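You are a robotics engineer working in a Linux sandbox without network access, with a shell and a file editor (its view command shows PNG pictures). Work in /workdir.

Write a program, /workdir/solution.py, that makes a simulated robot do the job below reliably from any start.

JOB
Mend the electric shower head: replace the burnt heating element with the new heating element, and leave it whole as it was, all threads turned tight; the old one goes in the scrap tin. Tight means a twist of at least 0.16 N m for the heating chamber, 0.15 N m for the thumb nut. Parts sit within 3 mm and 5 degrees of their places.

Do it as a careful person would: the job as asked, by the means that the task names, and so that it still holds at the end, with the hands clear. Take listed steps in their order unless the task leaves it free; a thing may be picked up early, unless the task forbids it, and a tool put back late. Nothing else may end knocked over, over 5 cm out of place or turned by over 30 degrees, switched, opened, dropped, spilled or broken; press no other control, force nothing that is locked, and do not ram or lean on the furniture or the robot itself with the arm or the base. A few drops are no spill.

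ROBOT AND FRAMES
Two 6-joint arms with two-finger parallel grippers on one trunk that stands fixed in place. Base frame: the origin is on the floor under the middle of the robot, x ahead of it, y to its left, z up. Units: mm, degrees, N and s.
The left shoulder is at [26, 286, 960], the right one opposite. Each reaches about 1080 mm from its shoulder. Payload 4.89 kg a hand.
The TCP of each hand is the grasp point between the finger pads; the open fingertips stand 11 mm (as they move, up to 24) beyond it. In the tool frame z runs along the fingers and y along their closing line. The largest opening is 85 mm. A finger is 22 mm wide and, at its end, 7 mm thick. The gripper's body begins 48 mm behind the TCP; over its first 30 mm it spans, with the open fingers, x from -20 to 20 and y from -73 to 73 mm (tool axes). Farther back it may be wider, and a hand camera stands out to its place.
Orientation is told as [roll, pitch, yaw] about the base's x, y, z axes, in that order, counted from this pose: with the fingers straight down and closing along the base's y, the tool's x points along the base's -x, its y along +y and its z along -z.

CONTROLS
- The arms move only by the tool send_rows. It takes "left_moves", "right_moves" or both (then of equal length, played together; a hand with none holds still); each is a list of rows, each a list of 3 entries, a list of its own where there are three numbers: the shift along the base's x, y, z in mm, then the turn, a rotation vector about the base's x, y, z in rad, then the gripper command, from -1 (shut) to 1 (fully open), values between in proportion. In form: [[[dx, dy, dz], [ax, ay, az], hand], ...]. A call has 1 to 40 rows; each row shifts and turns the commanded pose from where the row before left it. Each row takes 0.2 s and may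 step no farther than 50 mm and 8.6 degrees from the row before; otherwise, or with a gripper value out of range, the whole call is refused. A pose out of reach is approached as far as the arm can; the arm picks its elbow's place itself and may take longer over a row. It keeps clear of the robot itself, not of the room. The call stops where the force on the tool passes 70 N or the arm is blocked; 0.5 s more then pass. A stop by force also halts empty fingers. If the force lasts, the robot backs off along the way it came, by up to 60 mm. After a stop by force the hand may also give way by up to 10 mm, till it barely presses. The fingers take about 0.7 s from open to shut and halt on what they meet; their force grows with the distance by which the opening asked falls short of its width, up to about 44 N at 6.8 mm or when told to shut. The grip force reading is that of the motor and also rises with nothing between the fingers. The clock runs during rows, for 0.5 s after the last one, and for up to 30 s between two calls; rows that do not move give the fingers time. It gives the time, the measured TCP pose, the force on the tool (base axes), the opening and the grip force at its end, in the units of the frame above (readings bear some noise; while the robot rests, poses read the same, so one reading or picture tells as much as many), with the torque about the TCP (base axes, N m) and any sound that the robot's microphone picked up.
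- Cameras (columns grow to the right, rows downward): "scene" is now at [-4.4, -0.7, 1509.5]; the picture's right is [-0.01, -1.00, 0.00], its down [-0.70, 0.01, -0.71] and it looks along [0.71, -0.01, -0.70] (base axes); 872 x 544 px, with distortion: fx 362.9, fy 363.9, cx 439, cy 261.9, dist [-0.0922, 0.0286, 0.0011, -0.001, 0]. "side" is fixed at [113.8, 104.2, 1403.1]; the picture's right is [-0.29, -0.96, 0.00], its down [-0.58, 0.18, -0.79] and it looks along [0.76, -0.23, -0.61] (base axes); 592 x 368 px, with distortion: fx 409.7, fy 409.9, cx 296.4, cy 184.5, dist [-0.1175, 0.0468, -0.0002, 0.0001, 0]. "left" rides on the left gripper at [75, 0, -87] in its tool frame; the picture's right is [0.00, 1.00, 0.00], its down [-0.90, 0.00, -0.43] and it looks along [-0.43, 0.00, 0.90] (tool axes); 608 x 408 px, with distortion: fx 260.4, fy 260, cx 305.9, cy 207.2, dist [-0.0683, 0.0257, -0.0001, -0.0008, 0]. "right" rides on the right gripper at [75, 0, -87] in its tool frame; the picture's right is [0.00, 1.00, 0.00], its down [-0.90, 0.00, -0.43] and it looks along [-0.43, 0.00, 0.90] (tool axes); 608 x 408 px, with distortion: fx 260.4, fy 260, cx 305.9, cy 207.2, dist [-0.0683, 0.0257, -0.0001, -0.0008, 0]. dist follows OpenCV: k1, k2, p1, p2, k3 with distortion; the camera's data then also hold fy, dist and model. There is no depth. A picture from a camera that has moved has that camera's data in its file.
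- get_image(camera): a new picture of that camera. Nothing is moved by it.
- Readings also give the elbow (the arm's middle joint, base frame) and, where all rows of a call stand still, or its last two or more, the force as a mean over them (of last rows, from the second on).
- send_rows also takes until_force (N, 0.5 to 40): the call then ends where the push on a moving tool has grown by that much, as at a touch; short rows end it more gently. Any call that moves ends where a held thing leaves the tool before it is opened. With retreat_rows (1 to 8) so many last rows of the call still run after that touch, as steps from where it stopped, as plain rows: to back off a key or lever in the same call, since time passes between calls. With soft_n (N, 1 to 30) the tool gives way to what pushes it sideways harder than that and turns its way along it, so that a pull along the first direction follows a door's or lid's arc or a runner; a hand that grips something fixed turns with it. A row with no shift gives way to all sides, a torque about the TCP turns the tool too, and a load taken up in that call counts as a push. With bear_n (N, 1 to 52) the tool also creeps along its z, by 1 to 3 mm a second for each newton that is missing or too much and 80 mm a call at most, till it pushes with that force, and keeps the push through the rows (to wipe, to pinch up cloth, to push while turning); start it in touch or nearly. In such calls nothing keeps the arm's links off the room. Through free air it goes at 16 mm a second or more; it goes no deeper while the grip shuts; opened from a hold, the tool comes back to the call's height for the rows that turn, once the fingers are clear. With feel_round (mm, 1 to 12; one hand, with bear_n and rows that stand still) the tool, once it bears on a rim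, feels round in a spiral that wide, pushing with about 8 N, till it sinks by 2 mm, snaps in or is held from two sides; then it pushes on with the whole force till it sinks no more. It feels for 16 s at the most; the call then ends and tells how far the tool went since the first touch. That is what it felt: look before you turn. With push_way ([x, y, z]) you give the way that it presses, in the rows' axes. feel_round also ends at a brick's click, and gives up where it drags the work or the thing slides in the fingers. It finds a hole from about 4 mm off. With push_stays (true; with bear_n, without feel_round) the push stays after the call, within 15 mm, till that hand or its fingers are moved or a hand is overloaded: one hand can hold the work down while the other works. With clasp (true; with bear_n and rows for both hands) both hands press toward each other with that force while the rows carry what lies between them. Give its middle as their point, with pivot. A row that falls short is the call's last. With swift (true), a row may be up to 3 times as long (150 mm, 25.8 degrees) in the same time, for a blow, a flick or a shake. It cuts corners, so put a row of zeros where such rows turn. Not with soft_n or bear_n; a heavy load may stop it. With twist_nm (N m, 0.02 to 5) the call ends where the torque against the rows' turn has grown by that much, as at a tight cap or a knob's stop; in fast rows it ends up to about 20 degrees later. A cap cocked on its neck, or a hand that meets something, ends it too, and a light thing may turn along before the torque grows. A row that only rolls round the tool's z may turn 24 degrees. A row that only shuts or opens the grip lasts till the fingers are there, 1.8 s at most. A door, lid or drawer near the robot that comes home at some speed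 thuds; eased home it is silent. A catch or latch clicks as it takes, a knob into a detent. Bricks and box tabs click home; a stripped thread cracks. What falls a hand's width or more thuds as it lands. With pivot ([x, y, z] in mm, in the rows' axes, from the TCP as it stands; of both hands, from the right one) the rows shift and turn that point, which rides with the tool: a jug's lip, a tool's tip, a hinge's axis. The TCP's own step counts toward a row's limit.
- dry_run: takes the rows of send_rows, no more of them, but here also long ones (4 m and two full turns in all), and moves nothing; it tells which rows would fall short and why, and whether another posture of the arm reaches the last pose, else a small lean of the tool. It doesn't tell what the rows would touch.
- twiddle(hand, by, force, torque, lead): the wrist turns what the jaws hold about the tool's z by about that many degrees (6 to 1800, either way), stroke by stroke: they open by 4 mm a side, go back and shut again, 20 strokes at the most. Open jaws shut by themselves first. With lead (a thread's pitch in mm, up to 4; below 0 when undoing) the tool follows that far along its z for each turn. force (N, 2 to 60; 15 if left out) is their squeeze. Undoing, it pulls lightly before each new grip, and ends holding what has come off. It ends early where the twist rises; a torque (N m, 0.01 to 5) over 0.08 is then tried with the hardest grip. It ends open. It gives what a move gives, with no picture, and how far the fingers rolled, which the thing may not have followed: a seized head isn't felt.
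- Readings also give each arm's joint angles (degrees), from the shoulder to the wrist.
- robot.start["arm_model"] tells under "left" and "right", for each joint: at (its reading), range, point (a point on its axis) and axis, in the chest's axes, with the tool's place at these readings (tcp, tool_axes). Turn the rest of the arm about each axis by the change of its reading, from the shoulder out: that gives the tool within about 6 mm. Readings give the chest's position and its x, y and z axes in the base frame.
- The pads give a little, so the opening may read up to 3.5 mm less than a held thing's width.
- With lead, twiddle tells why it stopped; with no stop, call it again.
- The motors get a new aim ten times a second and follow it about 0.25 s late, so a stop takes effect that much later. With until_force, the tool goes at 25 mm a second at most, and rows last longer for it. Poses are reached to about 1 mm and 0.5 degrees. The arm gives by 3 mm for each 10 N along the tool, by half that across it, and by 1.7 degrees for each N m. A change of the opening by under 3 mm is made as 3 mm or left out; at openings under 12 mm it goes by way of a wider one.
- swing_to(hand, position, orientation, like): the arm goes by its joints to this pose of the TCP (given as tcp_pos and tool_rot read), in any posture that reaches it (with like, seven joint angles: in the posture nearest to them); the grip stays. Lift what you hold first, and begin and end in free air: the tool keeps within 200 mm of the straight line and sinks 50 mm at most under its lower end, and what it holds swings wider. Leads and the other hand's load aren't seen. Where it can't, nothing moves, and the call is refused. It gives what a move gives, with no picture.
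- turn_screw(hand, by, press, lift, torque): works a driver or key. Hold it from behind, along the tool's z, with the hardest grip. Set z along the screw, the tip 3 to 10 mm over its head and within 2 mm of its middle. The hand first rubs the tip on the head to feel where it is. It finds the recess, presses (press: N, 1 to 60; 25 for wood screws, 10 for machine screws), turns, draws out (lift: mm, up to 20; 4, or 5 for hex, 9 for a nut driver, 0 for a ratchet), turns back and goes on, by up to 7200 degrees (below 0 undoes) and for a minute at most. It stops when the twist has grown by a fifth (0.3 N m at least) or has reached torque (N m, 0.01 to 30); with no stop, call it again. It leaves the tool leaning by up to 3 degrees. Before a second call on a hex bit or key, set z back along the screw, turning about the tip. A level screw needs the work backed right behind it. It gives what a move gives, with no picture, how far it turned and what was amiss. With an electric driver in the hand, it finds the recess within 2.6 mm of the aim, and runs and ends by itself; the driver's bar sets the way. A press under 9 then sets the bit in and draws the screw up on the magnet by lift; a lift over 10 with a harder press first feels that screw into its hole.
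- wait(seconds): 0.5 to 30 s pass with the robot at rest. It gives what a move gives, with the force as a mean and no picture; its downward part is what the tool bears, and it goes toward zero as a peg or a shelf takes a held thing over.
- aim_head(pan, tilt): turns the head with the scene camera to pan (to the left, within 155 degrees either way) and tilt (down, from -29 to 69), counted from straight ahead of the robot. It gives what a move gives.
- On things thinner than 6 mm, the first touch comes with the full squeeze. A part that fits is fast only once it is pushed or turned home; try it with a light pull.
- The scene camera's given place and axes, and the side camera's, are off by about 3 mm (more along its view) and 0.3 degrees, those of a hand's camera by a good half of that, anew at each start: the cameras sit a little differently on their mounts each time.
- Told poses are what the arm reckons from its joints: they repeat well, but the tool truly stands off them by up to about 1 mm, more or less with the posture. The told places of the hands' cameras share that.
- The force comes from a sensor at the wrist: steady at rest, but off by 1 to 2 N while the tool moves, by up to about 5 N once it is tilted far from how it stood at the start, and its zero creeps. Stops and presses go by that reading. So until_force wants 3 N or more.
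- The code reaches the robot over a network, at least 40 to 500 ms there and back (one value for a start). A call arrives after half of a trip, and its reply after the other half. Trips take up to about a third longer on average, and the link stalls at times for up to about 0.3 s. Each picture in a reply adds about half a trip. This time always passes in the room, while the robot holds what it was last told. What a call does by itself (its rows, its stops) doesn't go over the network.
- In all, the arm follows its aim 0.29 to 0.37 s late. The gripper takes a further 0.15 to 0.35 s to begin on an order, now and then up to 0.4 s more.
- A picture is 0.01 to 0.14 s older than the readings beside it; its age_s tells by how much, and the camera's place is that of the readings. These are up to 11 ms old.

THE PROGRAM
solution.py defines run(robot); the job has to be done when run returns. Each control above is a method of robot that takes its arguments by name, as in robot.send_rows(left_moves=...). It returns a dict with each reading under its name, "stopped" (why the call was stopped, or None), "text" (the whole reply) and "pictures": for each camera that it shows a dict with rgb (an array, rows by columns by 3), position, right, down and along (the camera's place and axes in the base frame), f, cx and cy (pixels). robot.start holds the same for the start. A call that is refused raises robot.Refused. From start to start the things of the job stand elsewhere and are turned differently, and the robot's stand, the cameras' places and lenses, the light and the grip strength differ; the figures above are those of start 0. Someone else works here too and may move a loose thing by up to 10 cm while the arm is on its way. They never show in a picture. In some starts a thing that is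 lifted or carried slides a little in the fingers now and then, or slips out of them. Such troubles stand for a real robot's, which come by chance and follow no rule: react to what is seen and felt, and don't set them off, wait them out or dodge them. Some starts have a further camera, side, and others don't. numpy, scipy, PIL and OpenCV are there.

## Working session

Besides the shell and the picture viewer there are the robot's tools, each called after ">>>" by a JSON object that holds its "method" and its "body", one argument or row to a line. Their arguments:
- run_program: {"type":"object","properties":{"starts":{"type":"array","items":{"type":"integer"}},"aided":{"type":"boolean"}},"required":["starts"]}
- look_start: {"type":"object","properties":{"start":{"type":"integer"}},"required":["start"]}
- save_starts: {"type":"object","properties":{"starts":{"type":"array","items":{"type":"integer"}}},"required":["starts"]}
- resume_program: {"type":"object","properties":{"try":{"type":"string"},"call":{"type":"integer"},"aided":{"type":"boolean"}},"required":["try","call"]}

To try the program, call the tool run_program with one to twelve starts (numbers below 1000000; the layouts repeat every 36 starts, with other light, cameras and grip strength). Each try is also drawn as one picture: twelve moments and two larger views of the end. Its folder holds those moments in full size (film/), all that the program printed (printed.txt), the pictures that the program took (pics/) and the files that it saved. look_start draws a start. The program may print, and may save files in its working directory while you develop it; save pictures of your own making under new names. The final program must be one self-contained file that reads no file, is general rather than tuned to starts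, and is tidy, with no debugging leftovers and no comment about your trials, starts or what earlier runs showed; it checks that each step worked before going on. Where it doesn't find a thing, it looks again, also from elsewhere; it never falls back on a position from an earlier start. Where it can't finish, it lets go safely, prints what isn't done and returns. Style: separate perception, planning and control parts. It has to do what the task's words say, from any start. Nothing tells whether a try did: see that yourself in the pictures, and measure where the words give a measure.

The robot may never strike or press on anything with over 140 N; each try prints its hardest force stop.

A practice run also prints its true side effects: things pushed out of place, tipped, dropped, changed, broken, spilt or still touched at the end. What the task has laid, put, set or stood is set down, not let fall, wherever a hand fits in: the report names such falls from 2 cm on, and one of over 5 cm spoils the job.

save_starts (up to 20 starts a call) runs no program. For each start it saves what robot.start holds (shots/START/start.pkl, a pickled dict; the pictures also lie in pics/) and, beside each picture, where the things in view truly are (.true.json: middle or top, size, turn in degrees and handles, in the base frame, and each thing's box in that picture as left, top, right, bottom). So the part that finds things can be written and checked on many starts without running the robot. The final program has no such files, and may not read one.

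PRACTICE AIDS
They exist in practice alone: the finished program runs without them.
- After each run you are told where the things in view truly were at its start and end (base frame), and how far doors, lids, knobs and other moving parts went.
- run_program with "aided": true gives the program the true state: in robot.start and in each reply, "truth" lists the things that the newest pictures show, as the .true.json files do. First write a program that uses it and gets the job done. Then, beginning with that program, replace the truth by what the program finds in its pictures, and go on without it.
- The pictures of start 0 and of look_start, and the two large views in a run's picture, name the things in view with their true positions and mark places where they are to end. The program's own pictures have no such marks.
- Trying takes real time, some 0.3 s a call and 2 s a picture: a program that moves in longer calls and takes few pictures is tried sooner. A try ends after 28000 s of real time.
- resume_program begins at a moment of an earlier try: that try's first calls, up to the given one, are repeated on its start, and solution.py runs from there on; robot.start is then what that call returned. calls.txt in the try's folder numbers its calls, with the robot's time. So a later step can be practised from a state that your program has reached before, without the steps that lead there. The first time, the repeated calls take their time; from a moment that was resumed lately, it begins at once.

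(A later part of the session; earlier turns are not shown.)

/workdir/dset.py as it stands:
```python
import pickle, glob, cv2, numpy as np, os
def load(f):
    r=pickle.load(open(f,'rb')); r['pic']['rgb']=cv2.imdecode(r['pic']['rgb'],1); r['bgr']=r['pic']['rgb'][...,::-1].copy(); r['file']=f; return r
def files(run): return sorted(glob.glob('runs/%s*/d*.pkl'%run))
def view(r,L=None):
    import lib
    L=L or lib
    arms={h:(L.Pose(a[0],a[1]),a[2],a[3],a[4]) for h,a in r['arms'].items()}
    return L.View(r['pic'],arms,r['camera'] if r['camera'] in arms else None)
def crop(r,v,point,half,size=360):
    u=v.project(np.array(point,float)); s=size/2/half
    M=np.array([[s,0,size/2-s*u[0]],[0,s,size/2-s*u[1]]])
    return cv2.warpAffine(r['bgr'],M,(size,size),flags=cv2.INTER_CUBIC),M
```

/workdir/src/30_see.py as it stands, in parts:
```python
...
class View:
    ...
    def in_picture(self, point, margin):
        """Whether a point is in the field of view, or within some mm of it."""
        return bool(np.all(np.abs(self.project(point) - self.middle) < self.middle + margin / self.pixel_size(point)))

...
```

View /workdir/runs/033_start441/film.png

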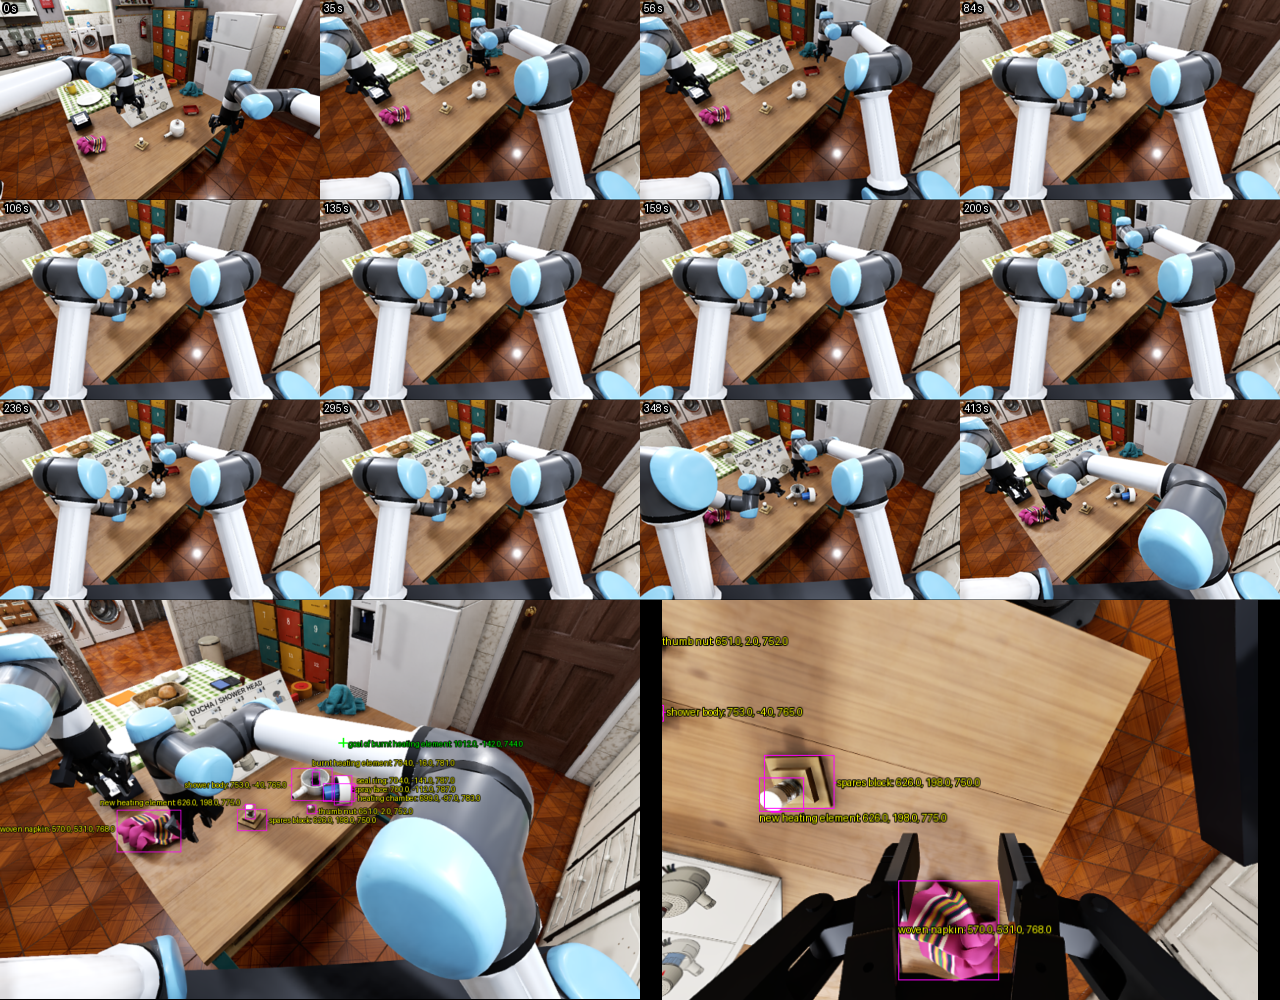

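```bash
cd /workdir && for f in runs/0{25,26,27,29,30,33}*/log.txt; do awk -v f=$f '/locate\/see_seated/ && /PIC/{p=$5; now=$0} /= find_seated [0-9-]/ && p!=""{print substr(f,6,13),p,$3; p=""} /take_off|seek_part/{p=""}' $f; done; grep -n 'unscrew R' runs/033_start441/log.txt | head -4 | cut -c1-170; grep 'chamber:.*unscrew R' runs/033_start474/log.txt | head -4 | cut -c1-170
```

```text
027_start440/ nut:locate/see_seated 8.1
027_start443/ ring:locate/see_seated 1.2
027_start445/ chamber:locate/see_seated 5.4
027_start446/ burnt:locate/see_seated 2.4
027_start447/ new:locate/see_seated 2.2
027_start448/ chamber:locate/see_seated 6.3
027_start448/ face:locate/see_seated 0.7
027_start449/ nut:locate/see_seated -1.0
029_start441/ nut:locate/see_seated -1.3
029_start442/ nut:locate/see_seated -0.8
029_start449/ nut:locate/see_seated -0.2
030_start520/ face:locate/see_seated 0.0
033_start441/ nut:locate/see_seated 13.0
033_start444/ face:locate/see_seated 0.1
033_start444/ disc:locate/see_seated 1.0
52:34 87 nut:take_off/unscrew R n6 w[0,0,30] g0 > p[760.2,-24.3,871.7] y-116 F[-2.6,3.0,0.9] T-0.03 w25.6
53:35 92 nut:take_off/unscrew R n17 d[0.0,0.0,1.0] w[0,0,302] g0 > p[760.8,-25.0,873.0] y-174 F[-0.7,2.5,-2.0] T-0.02 w25.6
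59:41 106 nut:take_off/unscrew R n19 d[0.0,0.0,1.2] w[0,0,332] g0 > p[762.2,-24.1,875.0] y-174 F[0.3,1.9,0.4] T-0.03 w24.8
65:47 120 nut:take_off/unscrew R n19 d[0.0,0.0,1.2] w[0,0,332] g0 > p[762.4,-24.5,876.4] y-174 F[-2.1,1.3,-1.8] T-0.04 w24.8
135 301 chamber:take_off/unscrew R n6 w[0,0,30] g0 > p[772.0,-15.3,818.6] y-116 F[0.5,1.4,-1.0] T-0.03 w47.2
136 305 chamber:take_off/unscrew R n17 d[0.0,0.0,2.5] w[0,0,302] g0 > p[772.8,-15.4,821.0] y-174 F[-0.1,0.2,2.4] T-0.04 w47.2
137 307 chamber:take_off/unscrew R n4 d[0.0,0.0,1.5] g0 > p[772.7,-15.5,821.0] y-174 F[0.1,-0.6,0.1] T0.03 w47.2
138 309 chamber:take_off/unscrew R n4 d[0.0,0.0,1.5] g0 > p[772.6,-15.7,821.5] y-174 F[-0.1,-1.2,-4.9] T0.02 w47.2
```

```bash
cd /workdir && cat > t_lost.py <<'EOF'
import dset,sys,cv2,glob,numpy as np
ims=[]
for run,name in [a.split(':') for a in sys.argv[1:]]:
    row=[]
    for f in sorted(glob.glob('runs/%s/d*.pkl'%run)):
        r=dset.load(f); t=[t for n,t in r['truth'].items() if name in n]
        if not t or 'seek' not in r['where'] or name.split()[-1] not in r['where'].split(':')[0] or r['camera']!='right': continue
        v=dset.view(r)
        if not v.in_picture(np.array(t[0]['centre']),-30): continue
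        im,M=dset.crop(r,v,t[0]['centre'],75,240); cv2.putText(im,'%s t%s z%d'%(f[14:22],t[0].get('tilt'),t[0]['centre'][2]),(3,14),0,.5,(255,0,0),1); row.append(im)
    row=row[:5]; ims.append(np.hstack(row+[np.zeros((240,240,3),np.uint8)]*(5-len(row))))
cv2.imwrite('v/a.png',np.vstack(ims))
EOF
python3 t_lost.py 033_start472:disc 033_start473:face 033_start475:face 033_start476:burnt
```

```text
(no output)
```

View /workdir/v/a.png

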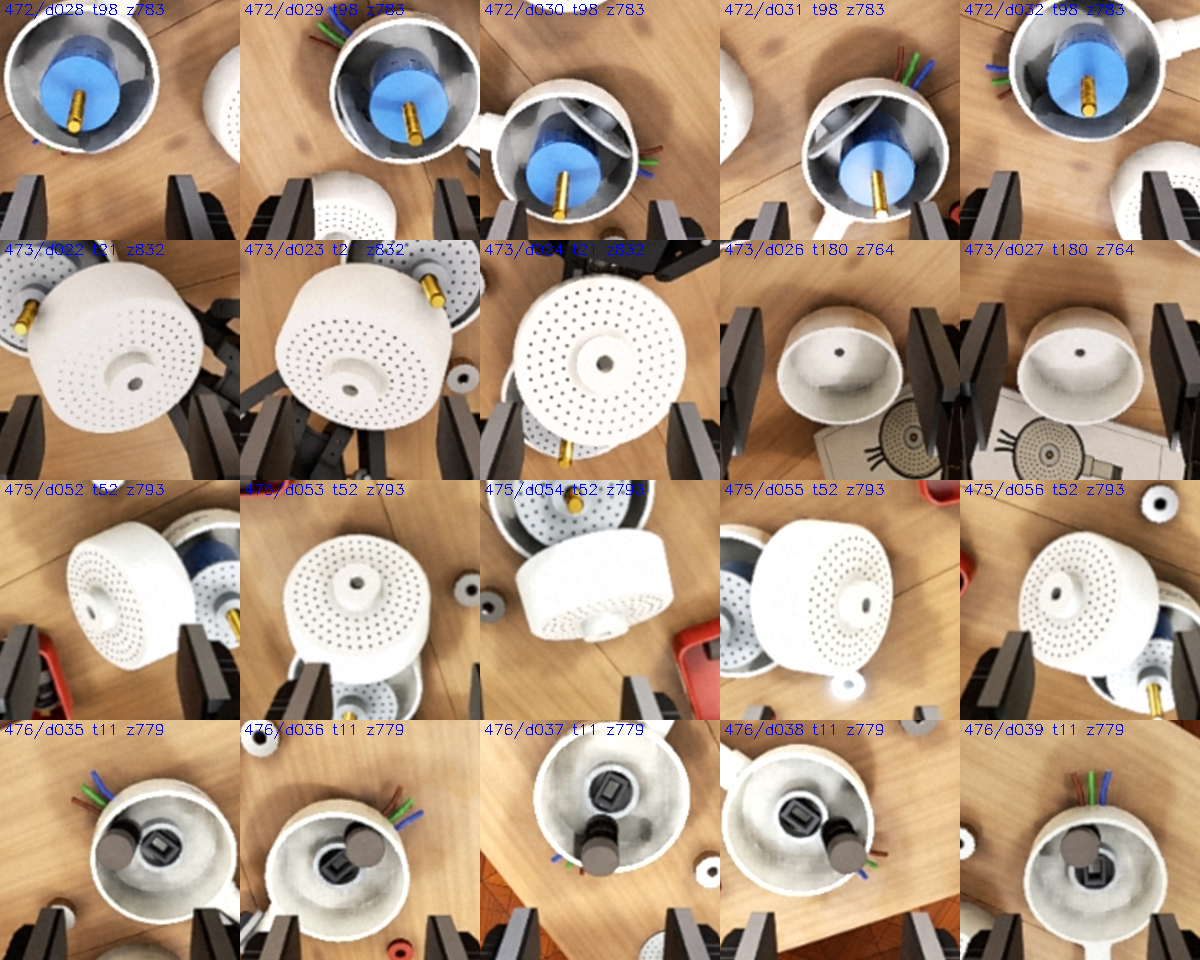

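```bash
cd /workdir && ls && wc -l src/* && cat mk.sh && cat src/60_job.py
```

```text
__pycache__
ba.py
ba2.py
cam.py
cl.sh
ctx.sh
dev
ds.py
dset.py
fuzz.py
fz.sh
lib.py
lib0.py
lib1.py
mk.sh
mont.py
pics
runs
shots
slides.py
sm.sh
solution.py
src
start0
t_a.py
t_b.py
t_c.py
t_col.py
t_crop.py
t_cs.py
t_d.py
t_e.py
t_f.py
t_far.py
t_fh.py
t_fh2.py
t_fh3.py
t_fp.py
t_fp2.py
t_fp3.py
t_fp4.py
t_fpn.py
t_fps.py
t_fpv.py
t_g.py
t_h.py
t_held.py
t_held2.py
t_held3.py
t_ho.py
t_hold.py
t_hp.py
t_hp2.py
t_i.py
t_j.py
t_k.py
t_kin.py
t_lean.py
t_lost.py
t_ly.py
t_ly2.py
t_map.py
t_mask.py
t_mem.py
t_miss.py
t_mm.py
t_mm2.py
t_mv.py
t_nw.py
t_or.py
t_over.py
t_plan.py
t_reach.py
t_rel.py
t_ring.py
t_ring2.py
t_ring3.py
t_rp.py
t_seat.py
t_seat2.py
t_sl.py
t_so.py
t_sv.py
t_tp.py
t_v.py
t_v2.py
t_wd.py
t_wedge.py
t_wedge2.py
v
   134 src/10_base.py
   237 src/20_things.py
   175 src/30_see.py
   142 src/33_shape.py
   212 src/35_find.py
    75 src/38_table.py
   114 src/40_kin.py
   247 src/45_plan.py
   191 src/50_control.py
   580 src/60_job.py
  2107 total
#!/bin/bash
# mk.sh [dev files...]
cd /workdir; cat src/*.py > solution.py; for f in "$@"; do cat dev/$f.py >> solution.py; done; python3 -m py_compile solution.py && wc -l solution.py


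# ======================================================================================
# The job
# ======================================================================================

class Bench:
    """The robot at its table: it gets the hands about, and keeps track of where the things are."""
    LEFT_REST = Pose.upright((450, 420), 1080, 0)
    OVERVIEW = 305.0    # height of the TCP over the table at which the hand passes over everything
    HOVER = 42.0        # height of the TCP over a thing that is looked at

    def __init__(self, robot):
        self.rig = Rig(robot)
        self.left, self.right = self.rig.arms["left"], self.rig.arms["right"]
        self.layout = Layout(TableMap())
        self.planner = Planner(self.layout, self.rig.arms)
        self.grasp = None
        self.attempt = 0

    # ---- getting about ----

    def go(self, goal):
        """Take the right hand, with what it holds, through free air to a pose."""
        corners = self.planner.route(self.right, goal, self.grasp)
        if corners is None:
            raise Blocked("the right hand has no free way")
        self.right.move(corners, 32.0 if self.grasp else 45.0)

    def go_left(self, goal):
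        """Take the left hand to a pose high over the table."""
        self.left.move(self.planner.route(self.left, goal, wanted=35.0) or [goal])

    def rise(self, height, step=15.0):
        """Take the right hand straight up to a height over the table."""
        self.right.move([self.right.aim.at_least(TABLE_Z + height)], step)

    def foot_height(self):
        """Of the held part, over the table."""
        return self.right.pose.point(self.grasp.foot)[2] - TABLE_Z

    def hold_head(self):
        """Take the head by its pipe, while the right hand's camera watches from above."""
        before, pose = copy(self.layout.head), self.near_pipe(self.planner.work_poses())
        self.close_on_pipe(self.see_head(self.look()) and before.carries(pose, self.layout.head))

    def shift_head(self, wanted):
        """Slide the head to a place, or as near to it as both hands can work, with the right hand out of the way."""
        head, left = self.layout.head, self.left
        self.go(self.planner.lookout(self.layout.tin.xy, 0, self.grasp) or self.right.aim)
        if not left.held_width:
            self.close_on_pipe(self.near_pipe([self.right.pose]))
        spot = self.planner.work_spot(left.aim, wanted)
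        left.move([head.carries(left.aim, spot)], 4.0)
        head.move_to(spot)
        self.release_head()

    def near_pipe(self, right_poses):
        """Bring the open left hand near the pipe, and give the pose to take it in."""
        self.left.open(PIPE_OPENING)
        pose, corners = self.planner.way_to_pipe(right_poses)
        self.left.move(corners)
        return pose

    def close_on_pipe(self, pose):
        if not pose or self.left.feel(pose, 12.0) or not self.left.grip(2 * PIPE_RADIUS):
            self.release_head()
            self.seek_head()
            raise Setback("the shower head's pipe was not where it had been")

    def release_head(self):
        """Let go of the pipe, and take the left hand away. Its way is free while the right hand is over the head."""
        left = self.left
        if left.held_width or left.opening < PIPE_OPENING:
            left.open(PIPE_OPENING)
        if left.pose.position[2] < TABLE_Z + STUD_TOP + HEADROOM:
            if not self.planner.can_leave(self.LEFT_REST):
                with suppress(Blocked):
                    self.go(self.planner.waiting_pose(self.grasp))
            left.move([stand_off(left.aim)], 15.0)
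        self.go_left(self.LEFT_REST)

    # ---- looking ----

    def look(self):
        """A view from the right hand. It also tells how a held part sits in the fingers."""
        view = self.rig.look("right")
        if self.grasp:
            self.grasp = find_held(view, self.grasp) or self.grasp
            return view.past(self.grasp)
        return view

    def views_of(self, xy, sides):
        """Views of a place from above, from one side after another."""
        for side in sides:
            pose = self.planner.lookout(xy, side, self.grasp)
            if pose and self.planner.route(self.right, pose, self.grasp):
                self.go(pose)
                yield self.look()

    def seek(self, name, near, find):
        """Look for a thing round a place, and then all over the table; find(view, tiles) gives its spot or None."""
        tiles = self.layout.table.tiles()
        elsewhere = sorted(self.layout.table.tiles(4 * TILE), key=lambda xy: distance(xy, near))
        for count, xy in enumerate([near, near] + elsewhere):
            if count == 1:
                self.release_head()
            for view in self.views_of(xy, ((0, 100, -100), (180, 50, -50), (0,))[min(count, 2)]):
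                spot = find(view, tiles[np.linalg.norm(tiles - xy, axis=1) < (150 if count == 0 else 220)])
                if spot:
                    return spot
        raise Failure(f"the {name} is nowhere to be seen")

    def seek_thing(self, name, shape, spot):
        others = self.layout.places(but=spot)
        spot.move_to(self.seek(name, spot.xy, lambda view, tiles: find_within([view], shape, tiles, others)))

    def seek_head(self):
        head, fitted = self.layout.head, self.layout.fitted
        head.move_to(self.seek("shower head", head.xy, lambda view, tiles: find_head(view, tiles, fitted)))

    def seek_part(self, part, near):
        """Find a part that is somewhere on the table, or on the spray face. What one view shows, another has to bear out."""
        layout = self.layout

        def spot_in(view, tiles):
            on_face = FACE in layout.fitted and distance(view.tool.position, layout.head.xy) < 200
            return find_part(view.between(layout.posts()), part, tiles) or on_face and find_on_face(view, part, layout.head)

        def find(view, tiles):
            first = spot_in(view, tiles)
            for other in self.views_of(first.xy, (-70, 70, 180, -30, 30)) if first else ():
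                second = spot_in(other, [first.xy])
                if second and second.tilt == first.tilt and distance(first.xy, second.xy) < 10:
                    return second
            return None

        layout.take(part)
        layout.laid[part] = self.seek(part.name, near, find)

    def see_head(self, view):
        """Correct the head's place, and tell whether it is seen there."""
        seen = find_near(view, with_pipe(self.layout.fitted), self.layout.head)
        if seen:
            self.layout.head.move_to(seen)
        return bool(seen)

    def hover(self, shape, spot, pose_over):
        """Bring the right hand over a thing, correct its place, and tell whether it is seen there."""
        for _ in range(3):
            self.go(pose_over())
            seen = find_near(self.look(), shape, spot)
            if not seen or spot.move_to(seen) < 5.0:
                return bool(seen)
        return False

    def survey(self):
        """Find the table and the things on it."""
        layout, table = self.layout, self.layout.table
        views = self.rig.first_views()
        table.add(views)
        head = find_within(views, head_shape(layout.fitted), table.tiles())
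        middle = head.xy if head else table.tiles().mean(0)
        outward = self.planner.outward(middle)
        self.left.move([self.LEFT_REST])
        self.right.move([Pose.upright(middle - 130 * heading(outward), TABLE_Z + self.OVERVIEW, outward)])
        self.rig.face(middle)
        views += [self.rig.look("scene"), self.look()]
        table.add(views[-2:])
        layout.head = find_within(views, head_shape(layout.fitted), table.tiles()) or Spot(middle)
        layout.block = find_within(views, BLOCK, table.tiles(), layout.places()) or Spot(middle)
        layout.tin = find_within(views, TIN, table.tiles(), layout.places()) or Spot(middle)
        layout.map_clutter()
        self.seek_head()
        self.measure_head()
        self.seek_thing("spare element", BLOCK, layout.block)
        self.seek_thing("scrap tin", TIN, layout.tin)
        layout.map_clutter()

    def measure_head(self):
        """Look at the head from all round, which also tells how the camera sits on the hand."""
        layout, head, views = self.layout, self.layout.head, []
        over, middle = self.planner.within_reach(head.xy, 225), self.planner.outward(head.xy) - 10
        for height, side in ((220, -45), (220, 135), (160, 45), (160, -135)):
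            self.go(Pose.upright(over, TABLE_Z + height, middle + side))
            views.append(self.look())
        layout.table.add(views)
        views = [view for view in views if self.see_head(view)]
        if len(views) < 3:
            raise Setback("the shower head was not seen from all round")
        spot, self.rig.mount = calibrate(views, head, layout.fitted)
        head.move_to(spot)

    def see_in_tin(self):
        """Whether something lies in the scrap tin, as seen from where the hand is or else from other sides."""
        tin = self.layout.tin
        for view in chain([self.look()], self.views_of(tin.xy, (0, 60, -60))):
            seen = find_near(view, TIN, tin)
            if seen and lies_in_tin(view, seen):
                return True
        return False

    def see_seated(self, part):
        """How far over its seat in the head a part is, as seen from where the hand is or else from other sides; or None."""
        head = self.layout.head
        rises = (find_seated(view, head, part) for view in chain([self.look()], self.views_of(head.xy, (70, -70))))
        return next((rise for rise in rises if rise is not None), None)

    def locate(self, part):
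        """Find a part that has got away below the right hand."""
        layout, xy = self.layout, self.right.pose.position[:2]
        rise = self.see_seated(part) if distance(xy, layout.head.xy) < 30 else None
        if rise is not None and rise > part.thread - 4:
            layout.fitted.append(part)
        elif part is NEW and distance(xy, layout.block.xy) < 30 and find_near(self.look(), SPARE, layout.block):
            layout.in_block.append(part)
        elif part is OLD and distance(xy, layout.tin.xy) < 150 and self.see_in_tin():
            layout.in_tin.append(part)
        else:
            self.seek_part(part, xy)


class Repair(Bench):
    """Takes the shower head apart, swaps the element and builds the head up again."""
    TRIES = 8
    MEETING = Spot(np.array([660.0, -80.0])).pose.raised(280.0)     # where one hand passes a part to the other
    SPOTS_CLOSE_BY = sorted(grid((0, 0), 1.8, 1.8, 0.9).reshape(-1, 2), key=np.linalg.norm)[:21]

    def run(self):
        outer = (NUT, SEAL, FACE, SIEVE, CHAMBER)
        steps = ([("take off", part, self.lay_aside) for part in outer]
                 + [("scrap", OLD, self.scrap), ("plug in", NEW, self.plug_in)]
                 + [("put back", part, self.put_on) for part in reversed(outer)])
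        try:
            self.persist(self.survey)
            while steps:
                self.persist(self.bring, *steps[0][1:])
                steps.pop(0)
        except Exception as error:
            print(f"Stopped: {error}. Not done: " + ", ".join(f"{verb} the {part.name}" for verb, part, _ in steps) + ".")
        self.withdraw()

    def persist(self, step, *arguments):
        """Do a step, and after a setback do it afresh."""
        setback = None
        for self.attempt in range(self.TRIES):
            try:
                if setback:
                    self.get_clear(isinstance(setback, Blocked))
                return step(*arguments)
            except Setback as error:
                print(f"Setback: {error}.")
                setback = error
        raise Failure(setback)

    def get_clear(self, blocked):
        """Lift the right hand clear, with a part only if that is loose. If a way was blocked, clear the left hand away."""
        right = self.right
        if self.grasp and (not right.held_width or self.grasp.part in self.layout.fitted):
            right.open(self.grasp.part.width + 16)
            self.grasp = None
        self.rise(self.layout.tallest + HEADROOM + (self.grasp.foot[2] if self.grasp else self.HOVER))
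        if blocked:
            self.release_head()

    def withdraw(self):
        """Put down what is still held, and take both hands clear."""
        with suppress(Exception):
            self.get_clear(False)
            if self.grasp:
                self.lay_aside(self.grasp.part)
        with suppress(Exception):
            if self.right.held_width:
                self.right.feel(self.right.aim.raised(-self.foot_height() - 5), 4.0)
                self.let_go(self.layout.tallest)
        with suppress(Exception):
            self.release_head()
        with suppress(Exception):
            self.rise(220.0)

    def bring(self, part, deliver):
        """Take a part from wherever it is, and deliver it."""
        layout = self.layout
        if not self.grasp and not layout.has(part):
            self.locate(part)
        if part in layout.fitted:
            self.take_off(part)
        elif part in layout.laid or part in layout.in_block:
            self.pick_up(part)
        if self.grasp and abs(self.grasp.lean) > 45 and part not in RINGS:
            self.stand_up(part)
        while self.grasp and self.grasp.lean:
            self.lay_aside(part)
            self.pick_up(part)
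        if self.grasp:
            deliver(part)

    # ---- taking and letting go ----

    def close_on(self, grasp, pose):
        """Go down round a part that is in some pose, and take it."""
        right, part = self.right, grasp.part
        if right.feel(grasp.around(pose, right.aim.yaw), 8.0):
            raise Setback(f"the fingers met something over the {part.name}")
        if not right.grip(part.width, part.squeeze):
            right.open(part.width + 16)
            raise Setback(f"the fingers missed the {part.name}")
        self.grasp = grasp.taken(right.pose, pose)

    def let_go(self, top):
        """Open the fingers, and rise over a height."""
        self.right.open(self.grasp.part.width + 16)
        self.grasp = None
        self.rise(top + self.HOVER, 20.0)

    def stand_up(self, part):
        """Have the left hand hold a part that was taken lying, so that the right one can take it from above."""
        left, right, upright = self.left, self.right, Grasp.planned(part)
        beside = Pose(self.MEETING.point((0, 0, part.tips - 20)), tool_axes(-45, -105))
        yaw = 45 if self.grasp.lean > 0 else -135
        self.go(self.grasp.around(self.MEETING, yaw))
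        left.open(part.width + 30)
        self.go_left(beside.advanced(-90))
        if left.feel(beside, 8.0) or not left.grip(part.width):
            raise Blocked(f"the left hand missed the {part.name}")
        right.open(part.width + 20)
        self.grasp = None
        right.move([right.aim.advanced(-60), upright.around(self.MEETING.raised(90), yaw)])
        self.close_on(upright, self.MEETING)
        left.open(part.width + 30)
        left.move([beside.advanced(-90)])
        self.go_left(self.LEFT_REST)

    # ---- at the table ----

    def over_part(self, part):
        """Bring the open right hand over a part, and give the grasp to take it in."""
        layout, spare, grasp = self.layout, part in self.layout.in_block, None
        spot = layout.block if spare else layout.laid[part]

        def pose_over():
            nonlocal grasp
            grasp, yaw, room = self.planner.way_to_take(part, spot, self.right.aim.yaw + 30 * self.attempt)
            if room < 4 and not spot.base and distance(spot.xy, layout.head.xy) < BODY_RADIUS + part.radius + 20:
                self.shift_head(layout.head.xy + 42 * heading(bearing(layout.head.xy - spot.xy)))
                raise Setback(f"the {part.name} was too close to the head for the fingers")
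            if self.left.held_width and (room < 12 or grasp.lean or not self.planner.can_lift(part, spot)):
                self.release_head()
                return pose_over()
            over = grasp.around(layout.pose_of(part), yaw).raised(part.height + 10 + self.HOVER - part.hang)
            return self.right.model.drawn_in(over)

        if self.hover(BLOCK if spare else part_shape(part, spot.tilt), spot, pose_over):
            return grasp
        if spare:
            self.seek_thing(part.name, BLOCK, spot)
        else:
            self.seek_part(part, spot.xy)
        raise Setback(f"the {part.name} was not where it had been")

    def lay_aside(self, part):
        xy, yaw = self.planner.resting_place(self.grasp)
        spot = self.grasp.spot(xy, yaw)
        self.go(self.grasp.over(xy, HEADROOM + 4, yaw))
        self.look()
        touched = self.right.feel(self.grasp.over(xy, -9, yaw), 3.5, 2.5)
        if not touched or self.foot_height() > part.resting(spot.tilt).position[2] + 12:
            raise Setback(f"the {part.name} did not meet the table")
        self.layout.laid[part] = spot
        self.let_go(part.height + 10)
        if not find_near(self.look(), part_shape(part, spot.tilt), spot):
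            self.seek_part(part, xy)

    def pick_up(self, part):
        """Take a part from the table or, the spare element, from its block."""
        layout, right = self.layout, self.right
        spare = part in layout.in_block
        right.open(part.width + 24)
        self.close_on(self.over_part(part), layout.pose_of(part))
        on_face = not spare and layout.laid[part].base
        layout.take(part)
        right.move([right.aim.raised(HEADROOM)], 6.0)
        if on_face:
            self.start_over(part, "may have leant on the spray face's hub")
        if spare:
            right.move([right.aim.raised(38)], 15.0)
            slot = find_near(self.look(), SLOT, layout.block) or layout.block
            self.grasp.spin = slot.yaw - right.pose.yaw

    def scrap(self, part):
        right, tin = self.right, self.layout.tin
        if not self.hover(TIN, tin, lambda: self.planner.tin_pose(self.grasp).raised(70 + 12 * self.attempt)):
            self.seek_thing("scrap tin", TIN, tin)
            raise Setback("the scrap tin was not where it had been")
        pose = self.planner.tin_pose(self.grasp)
        self.go(pose.raised(70))
        right.move([pose.raised(14)], 15.0)
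        right.feel(pose.raised(-12), 3.5, 2.0)
        if not find_near(self.look(), TIN, tin):
            raise Setback("the scrap tin was not under the hand")
        self.let_go(right.aim.position[2] - TABLE_Z + 40)
        if not self.see_in_tin():
            raise Setback(f"the {part.name} was not seen in the scrap tin")
        self.layout.in_tin.append(part)

    # ---- at the head ----

    def over_head(self, part, yaws=None, prefer=None):
        """Have the left hand hold the head, and bring the right one over it, turned so that it can go down to a part's seat."""
        layout, newly_held = self.layout, not self.left.held_width

        def pose_over(yaws, prefer):
            grasp = self.grasp or Grasp.planned(part)
            over = layout.head_top + (HEADROOM if self.grasp else self.HOVER - part.hang)
            yaw, _ = self.planner.best_yaw(lambda yaw: [grasp.over(layout.head.xy, height, yaw) for height in (over, part.seat)],
                                           part.width + 18, but=PARTS, yaws=yaws, prefer=prefer)
            return grasp.over(layout.head.xy, over, yaw)

        if newly_held:
            if not self.planner.can_work():
                self.shift_head(layout.head.xy)
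            self.go(pose_over(layout.head.yaw + np.array([90.0, -90.0]), None))
            self.hold_head()
        self.go(pose_over(yaws, prefer))
        view = self.look()
        if newly_held or FACE not in layout.fitted:     # the face has too much play to tell a small shift by
            self.see_head(view)

    def take_off(self, part):
        """Free a part from the head and lift it clear."""
        layout = self.layout
        self.right.open(part.width + 18)
        self.over_head(part)
        if part.pitch:
            self.unscrew(part)
        else:
            self.close_on(Grasp.planned(part), layout.pose_of(part))
        layout.take(part)
        self.right.nudge(12.0, 2.0, 0)
        self.rise(layout.head_top + HEADROOM + self.grasp.foot[2], 12.0)

    def regrip(self, part, rise, clockwise):
        """Open, turn the wrist as far as it goes one way, and take a part again that stands so high over its seat."""
        right = self.right
        right.open(part.width + 14)
        self.grasp = None
        right.roll(right.roll_room()[0 if clockwise else 1])
        right.tare()
        self.close_on(Grasp.planned(part), self.layout.head.pose.raised(part.seat + rise))

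    def unscrew(self, part):
        right, rise = self.right, 0.0
        for stroke in range(part.strokes):
            self.regrip(part, min(rise, part.thread), clockwise=True)
            if stroke == 0:
                right.roll(30.0, step=5.0)
            turn_by = right.roll_room()[1]
            right.roll(turn_by, part.pitch * turn_by / 360, 18.0)
            rise += part.pitch * turn_by / 360
            if rise > part.thread - 1.5 * part.pitch and not right.tug():
                return
        raise Setback(f"the {part.name} did not come off its thread")

    def lower_into_place(self, yaw, rim, has_gone_in):
        """Lower the held part past a rim till it rests, there and at spots close by, till has_gone_in(count of tries)."""
        right, part, head = self.right, self.grasp.part, self.layout.head
        right.tare()
        if right.feel(self.grasp.over(head.xy, rim + 10, yaw), 6.0):
            raise Setback(f"the {part.name} met something over its place")
        for count, offset in enumerate(self.SPOTS_CLOSE_BY):
            right.move([self.grasp.over(head.xy + offset, rim + 5, yaw)], 12.0)
            right.feel(self.grasp.over(head.xy + offset, part.seat + part.thread - 9, yaw), 4.0, 2.5)
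            if has_gone_in(count):
                return
            right.nudge(4.0, 4.0, 0)
        self.start_over(part, "did not go into its place")

    def leave_fitted(self, part):
        """Let go of a part on the head, and see that it is down on its seat."""
        self.let_go(self.layout.head_top)
        rise = self.see_seated(part)
        if rise is None and not part.pitch:     # the twist of a screwed part has shown that it is there
            self.seek_part(part, self.layout.head.xy)
            raise Setback(f"the {part.name} did not stay on the head")
        if rise is not None and rise > 3.5:
            self.take_off(part)
            self.start_over(part, "was not down on its seat")

    def start_over(self, part, fault, upside_down=False):
        """Set down and taken afresh, a part sits true in the fingers. An element cannot stand on its blade, and is kept."""
        if part.stands:
            self.get_clear(False)
            self.lay_aside(part)
        if upside_down and self.layout.laid[part].tilt == STANDING:
            self.layout.laid[part].tilt = UPSIDE_DOWN
        raise Setback(f"the {part.name} {fault}")

    def plug_in(self, part):
        """The element's blade goes into a slot that runs along the pipe."""
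        right, head = self.right, self.layout.head
        self.over_head(part, head.yaw - self.grasp.spin + np.array([0.0, 180.0]))
        yaw = right.aim.yaw + wrap(head.yaw - self.grasp.spin - right.aim.yaw, 180)
        self.lower_into_place(yaw, SOCKET_TOP, lambda count: self.foot_height() < SOCKET_TOP - 4
                              or self.wind_in(91 if self.attempt or count > 4 else 21))
        self.rig.heard = ""
        for _ in range(16):
            right.nudge(-1.5, still=3)
            if right.lift > (20.0 if "snap" in self.rig.heard else 32.0):
                break
        right.ease()
        if "snap" not in self.rig.heard and not right.tug():
            raise Setback(f"the {part.name} did not snap in")
        self.layout.fitted.append(part)
        self.leave_fitted(part)

    def wind_in(self, reach):
        """Turn the element to and fro on the socket's rim, with a light push, and tell whether its blade drops in."""
        right, start, turned = self.right, self.foot_height(), 0
        least, most = right.roll_room()
        least = int(np.clip(-reach, least, most - 2 * reach))
        for goal in (2, -2, *range(-7, least - 1, -7), *range(0, least + 2 * reach + 1, 7)):
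            right.roll(goal - turned, step=0.5 if abs(goal) == 2 else 1.2 if abs(goal - turned) < 10 else 4.0, bear_n=5.0)
            turned = goal
            if self.foot_height() < start - 3.0 or abs(right.twist) > 0.2:
                right.untwist()
                return True
        return False

    def put_on(self, part):
        layout, right = self.layout, self.right
        rim = {CHAMBER: RING_TOP, FACE: STUD_TOP - FACE_ROOF, NUT: STUD_TOP + 3}.get(part, STUD_TOP)
        if part.pitch:
            self.over_head(part, [self.planner.turned_back(layout.head.xy)])
            self.lower_into_place(right.aim.yaw, rim, lambda _: self.catch_thread(part))
        else:
            self.over_head(part, prefer=layout.head.yaw - self.grasp.spin)
            self.lower_into_place(right.aim.yaw, rim, lambda _: self.foot_height() < (rim + 2 * part.seat) / 3)
        layout.fitted.append(part)
        if part.pitch:
            self.screw_on(part)
        self.leave_fitted(part)

    def catch_thread(self, part):
        """Turn a part clockwise with a light push, and tell whether its thread has taken."""
        self.right.roll(self.right.roll_room()[0], step=part.pace, bear_n=4.0, twist_nm=0.11)
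        past_thread = self.foot_height() < part.seat + 3
        if self.right.tug():
            return True
        if past_thread and part is NUT:
            self.start_over(part, "is upside down", upside_down=True)
        return False

    def screw_on(self, part):
        right, rise = self.right, part.thread - part.pitch * WRIST_RANGE / 180
        for _ in range(part.strokes):
            self.regrip(part, max(rise, 0.0), clockwise=False)
            turn_by = right.roll_room()[0]
            if right.roll(turn_by, part.pitch * turn_by / 360, part.pace, twist_nm=0.11) and self.tighten(part):
                return
            rise += part.pitch * turn_by / 360
        raise Setback(f"the {part.name} did not come tight")

    def tighten(self, part):
        """Turn on in small steps, and tell whether the twist has come well over what is asked for."""
        right, most = self.right, 0.0
        for count in range(60):
            if right.roll_room()[0] > -3:
                self.regrip(part, 0.0, clockwise=False)
            right.roll(-3.0, still=3)
            most = max(most, right.twist)
            slipping = right.twist < most - 0.07
            if most > part.twist or slipping and most > part.least_twist + 0.07:
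                return True
            if count > 10 and most < 0.08:
                return False
        return most > part.least_twist + 0.03


def run(robot):
    Repair(robot).run()
```

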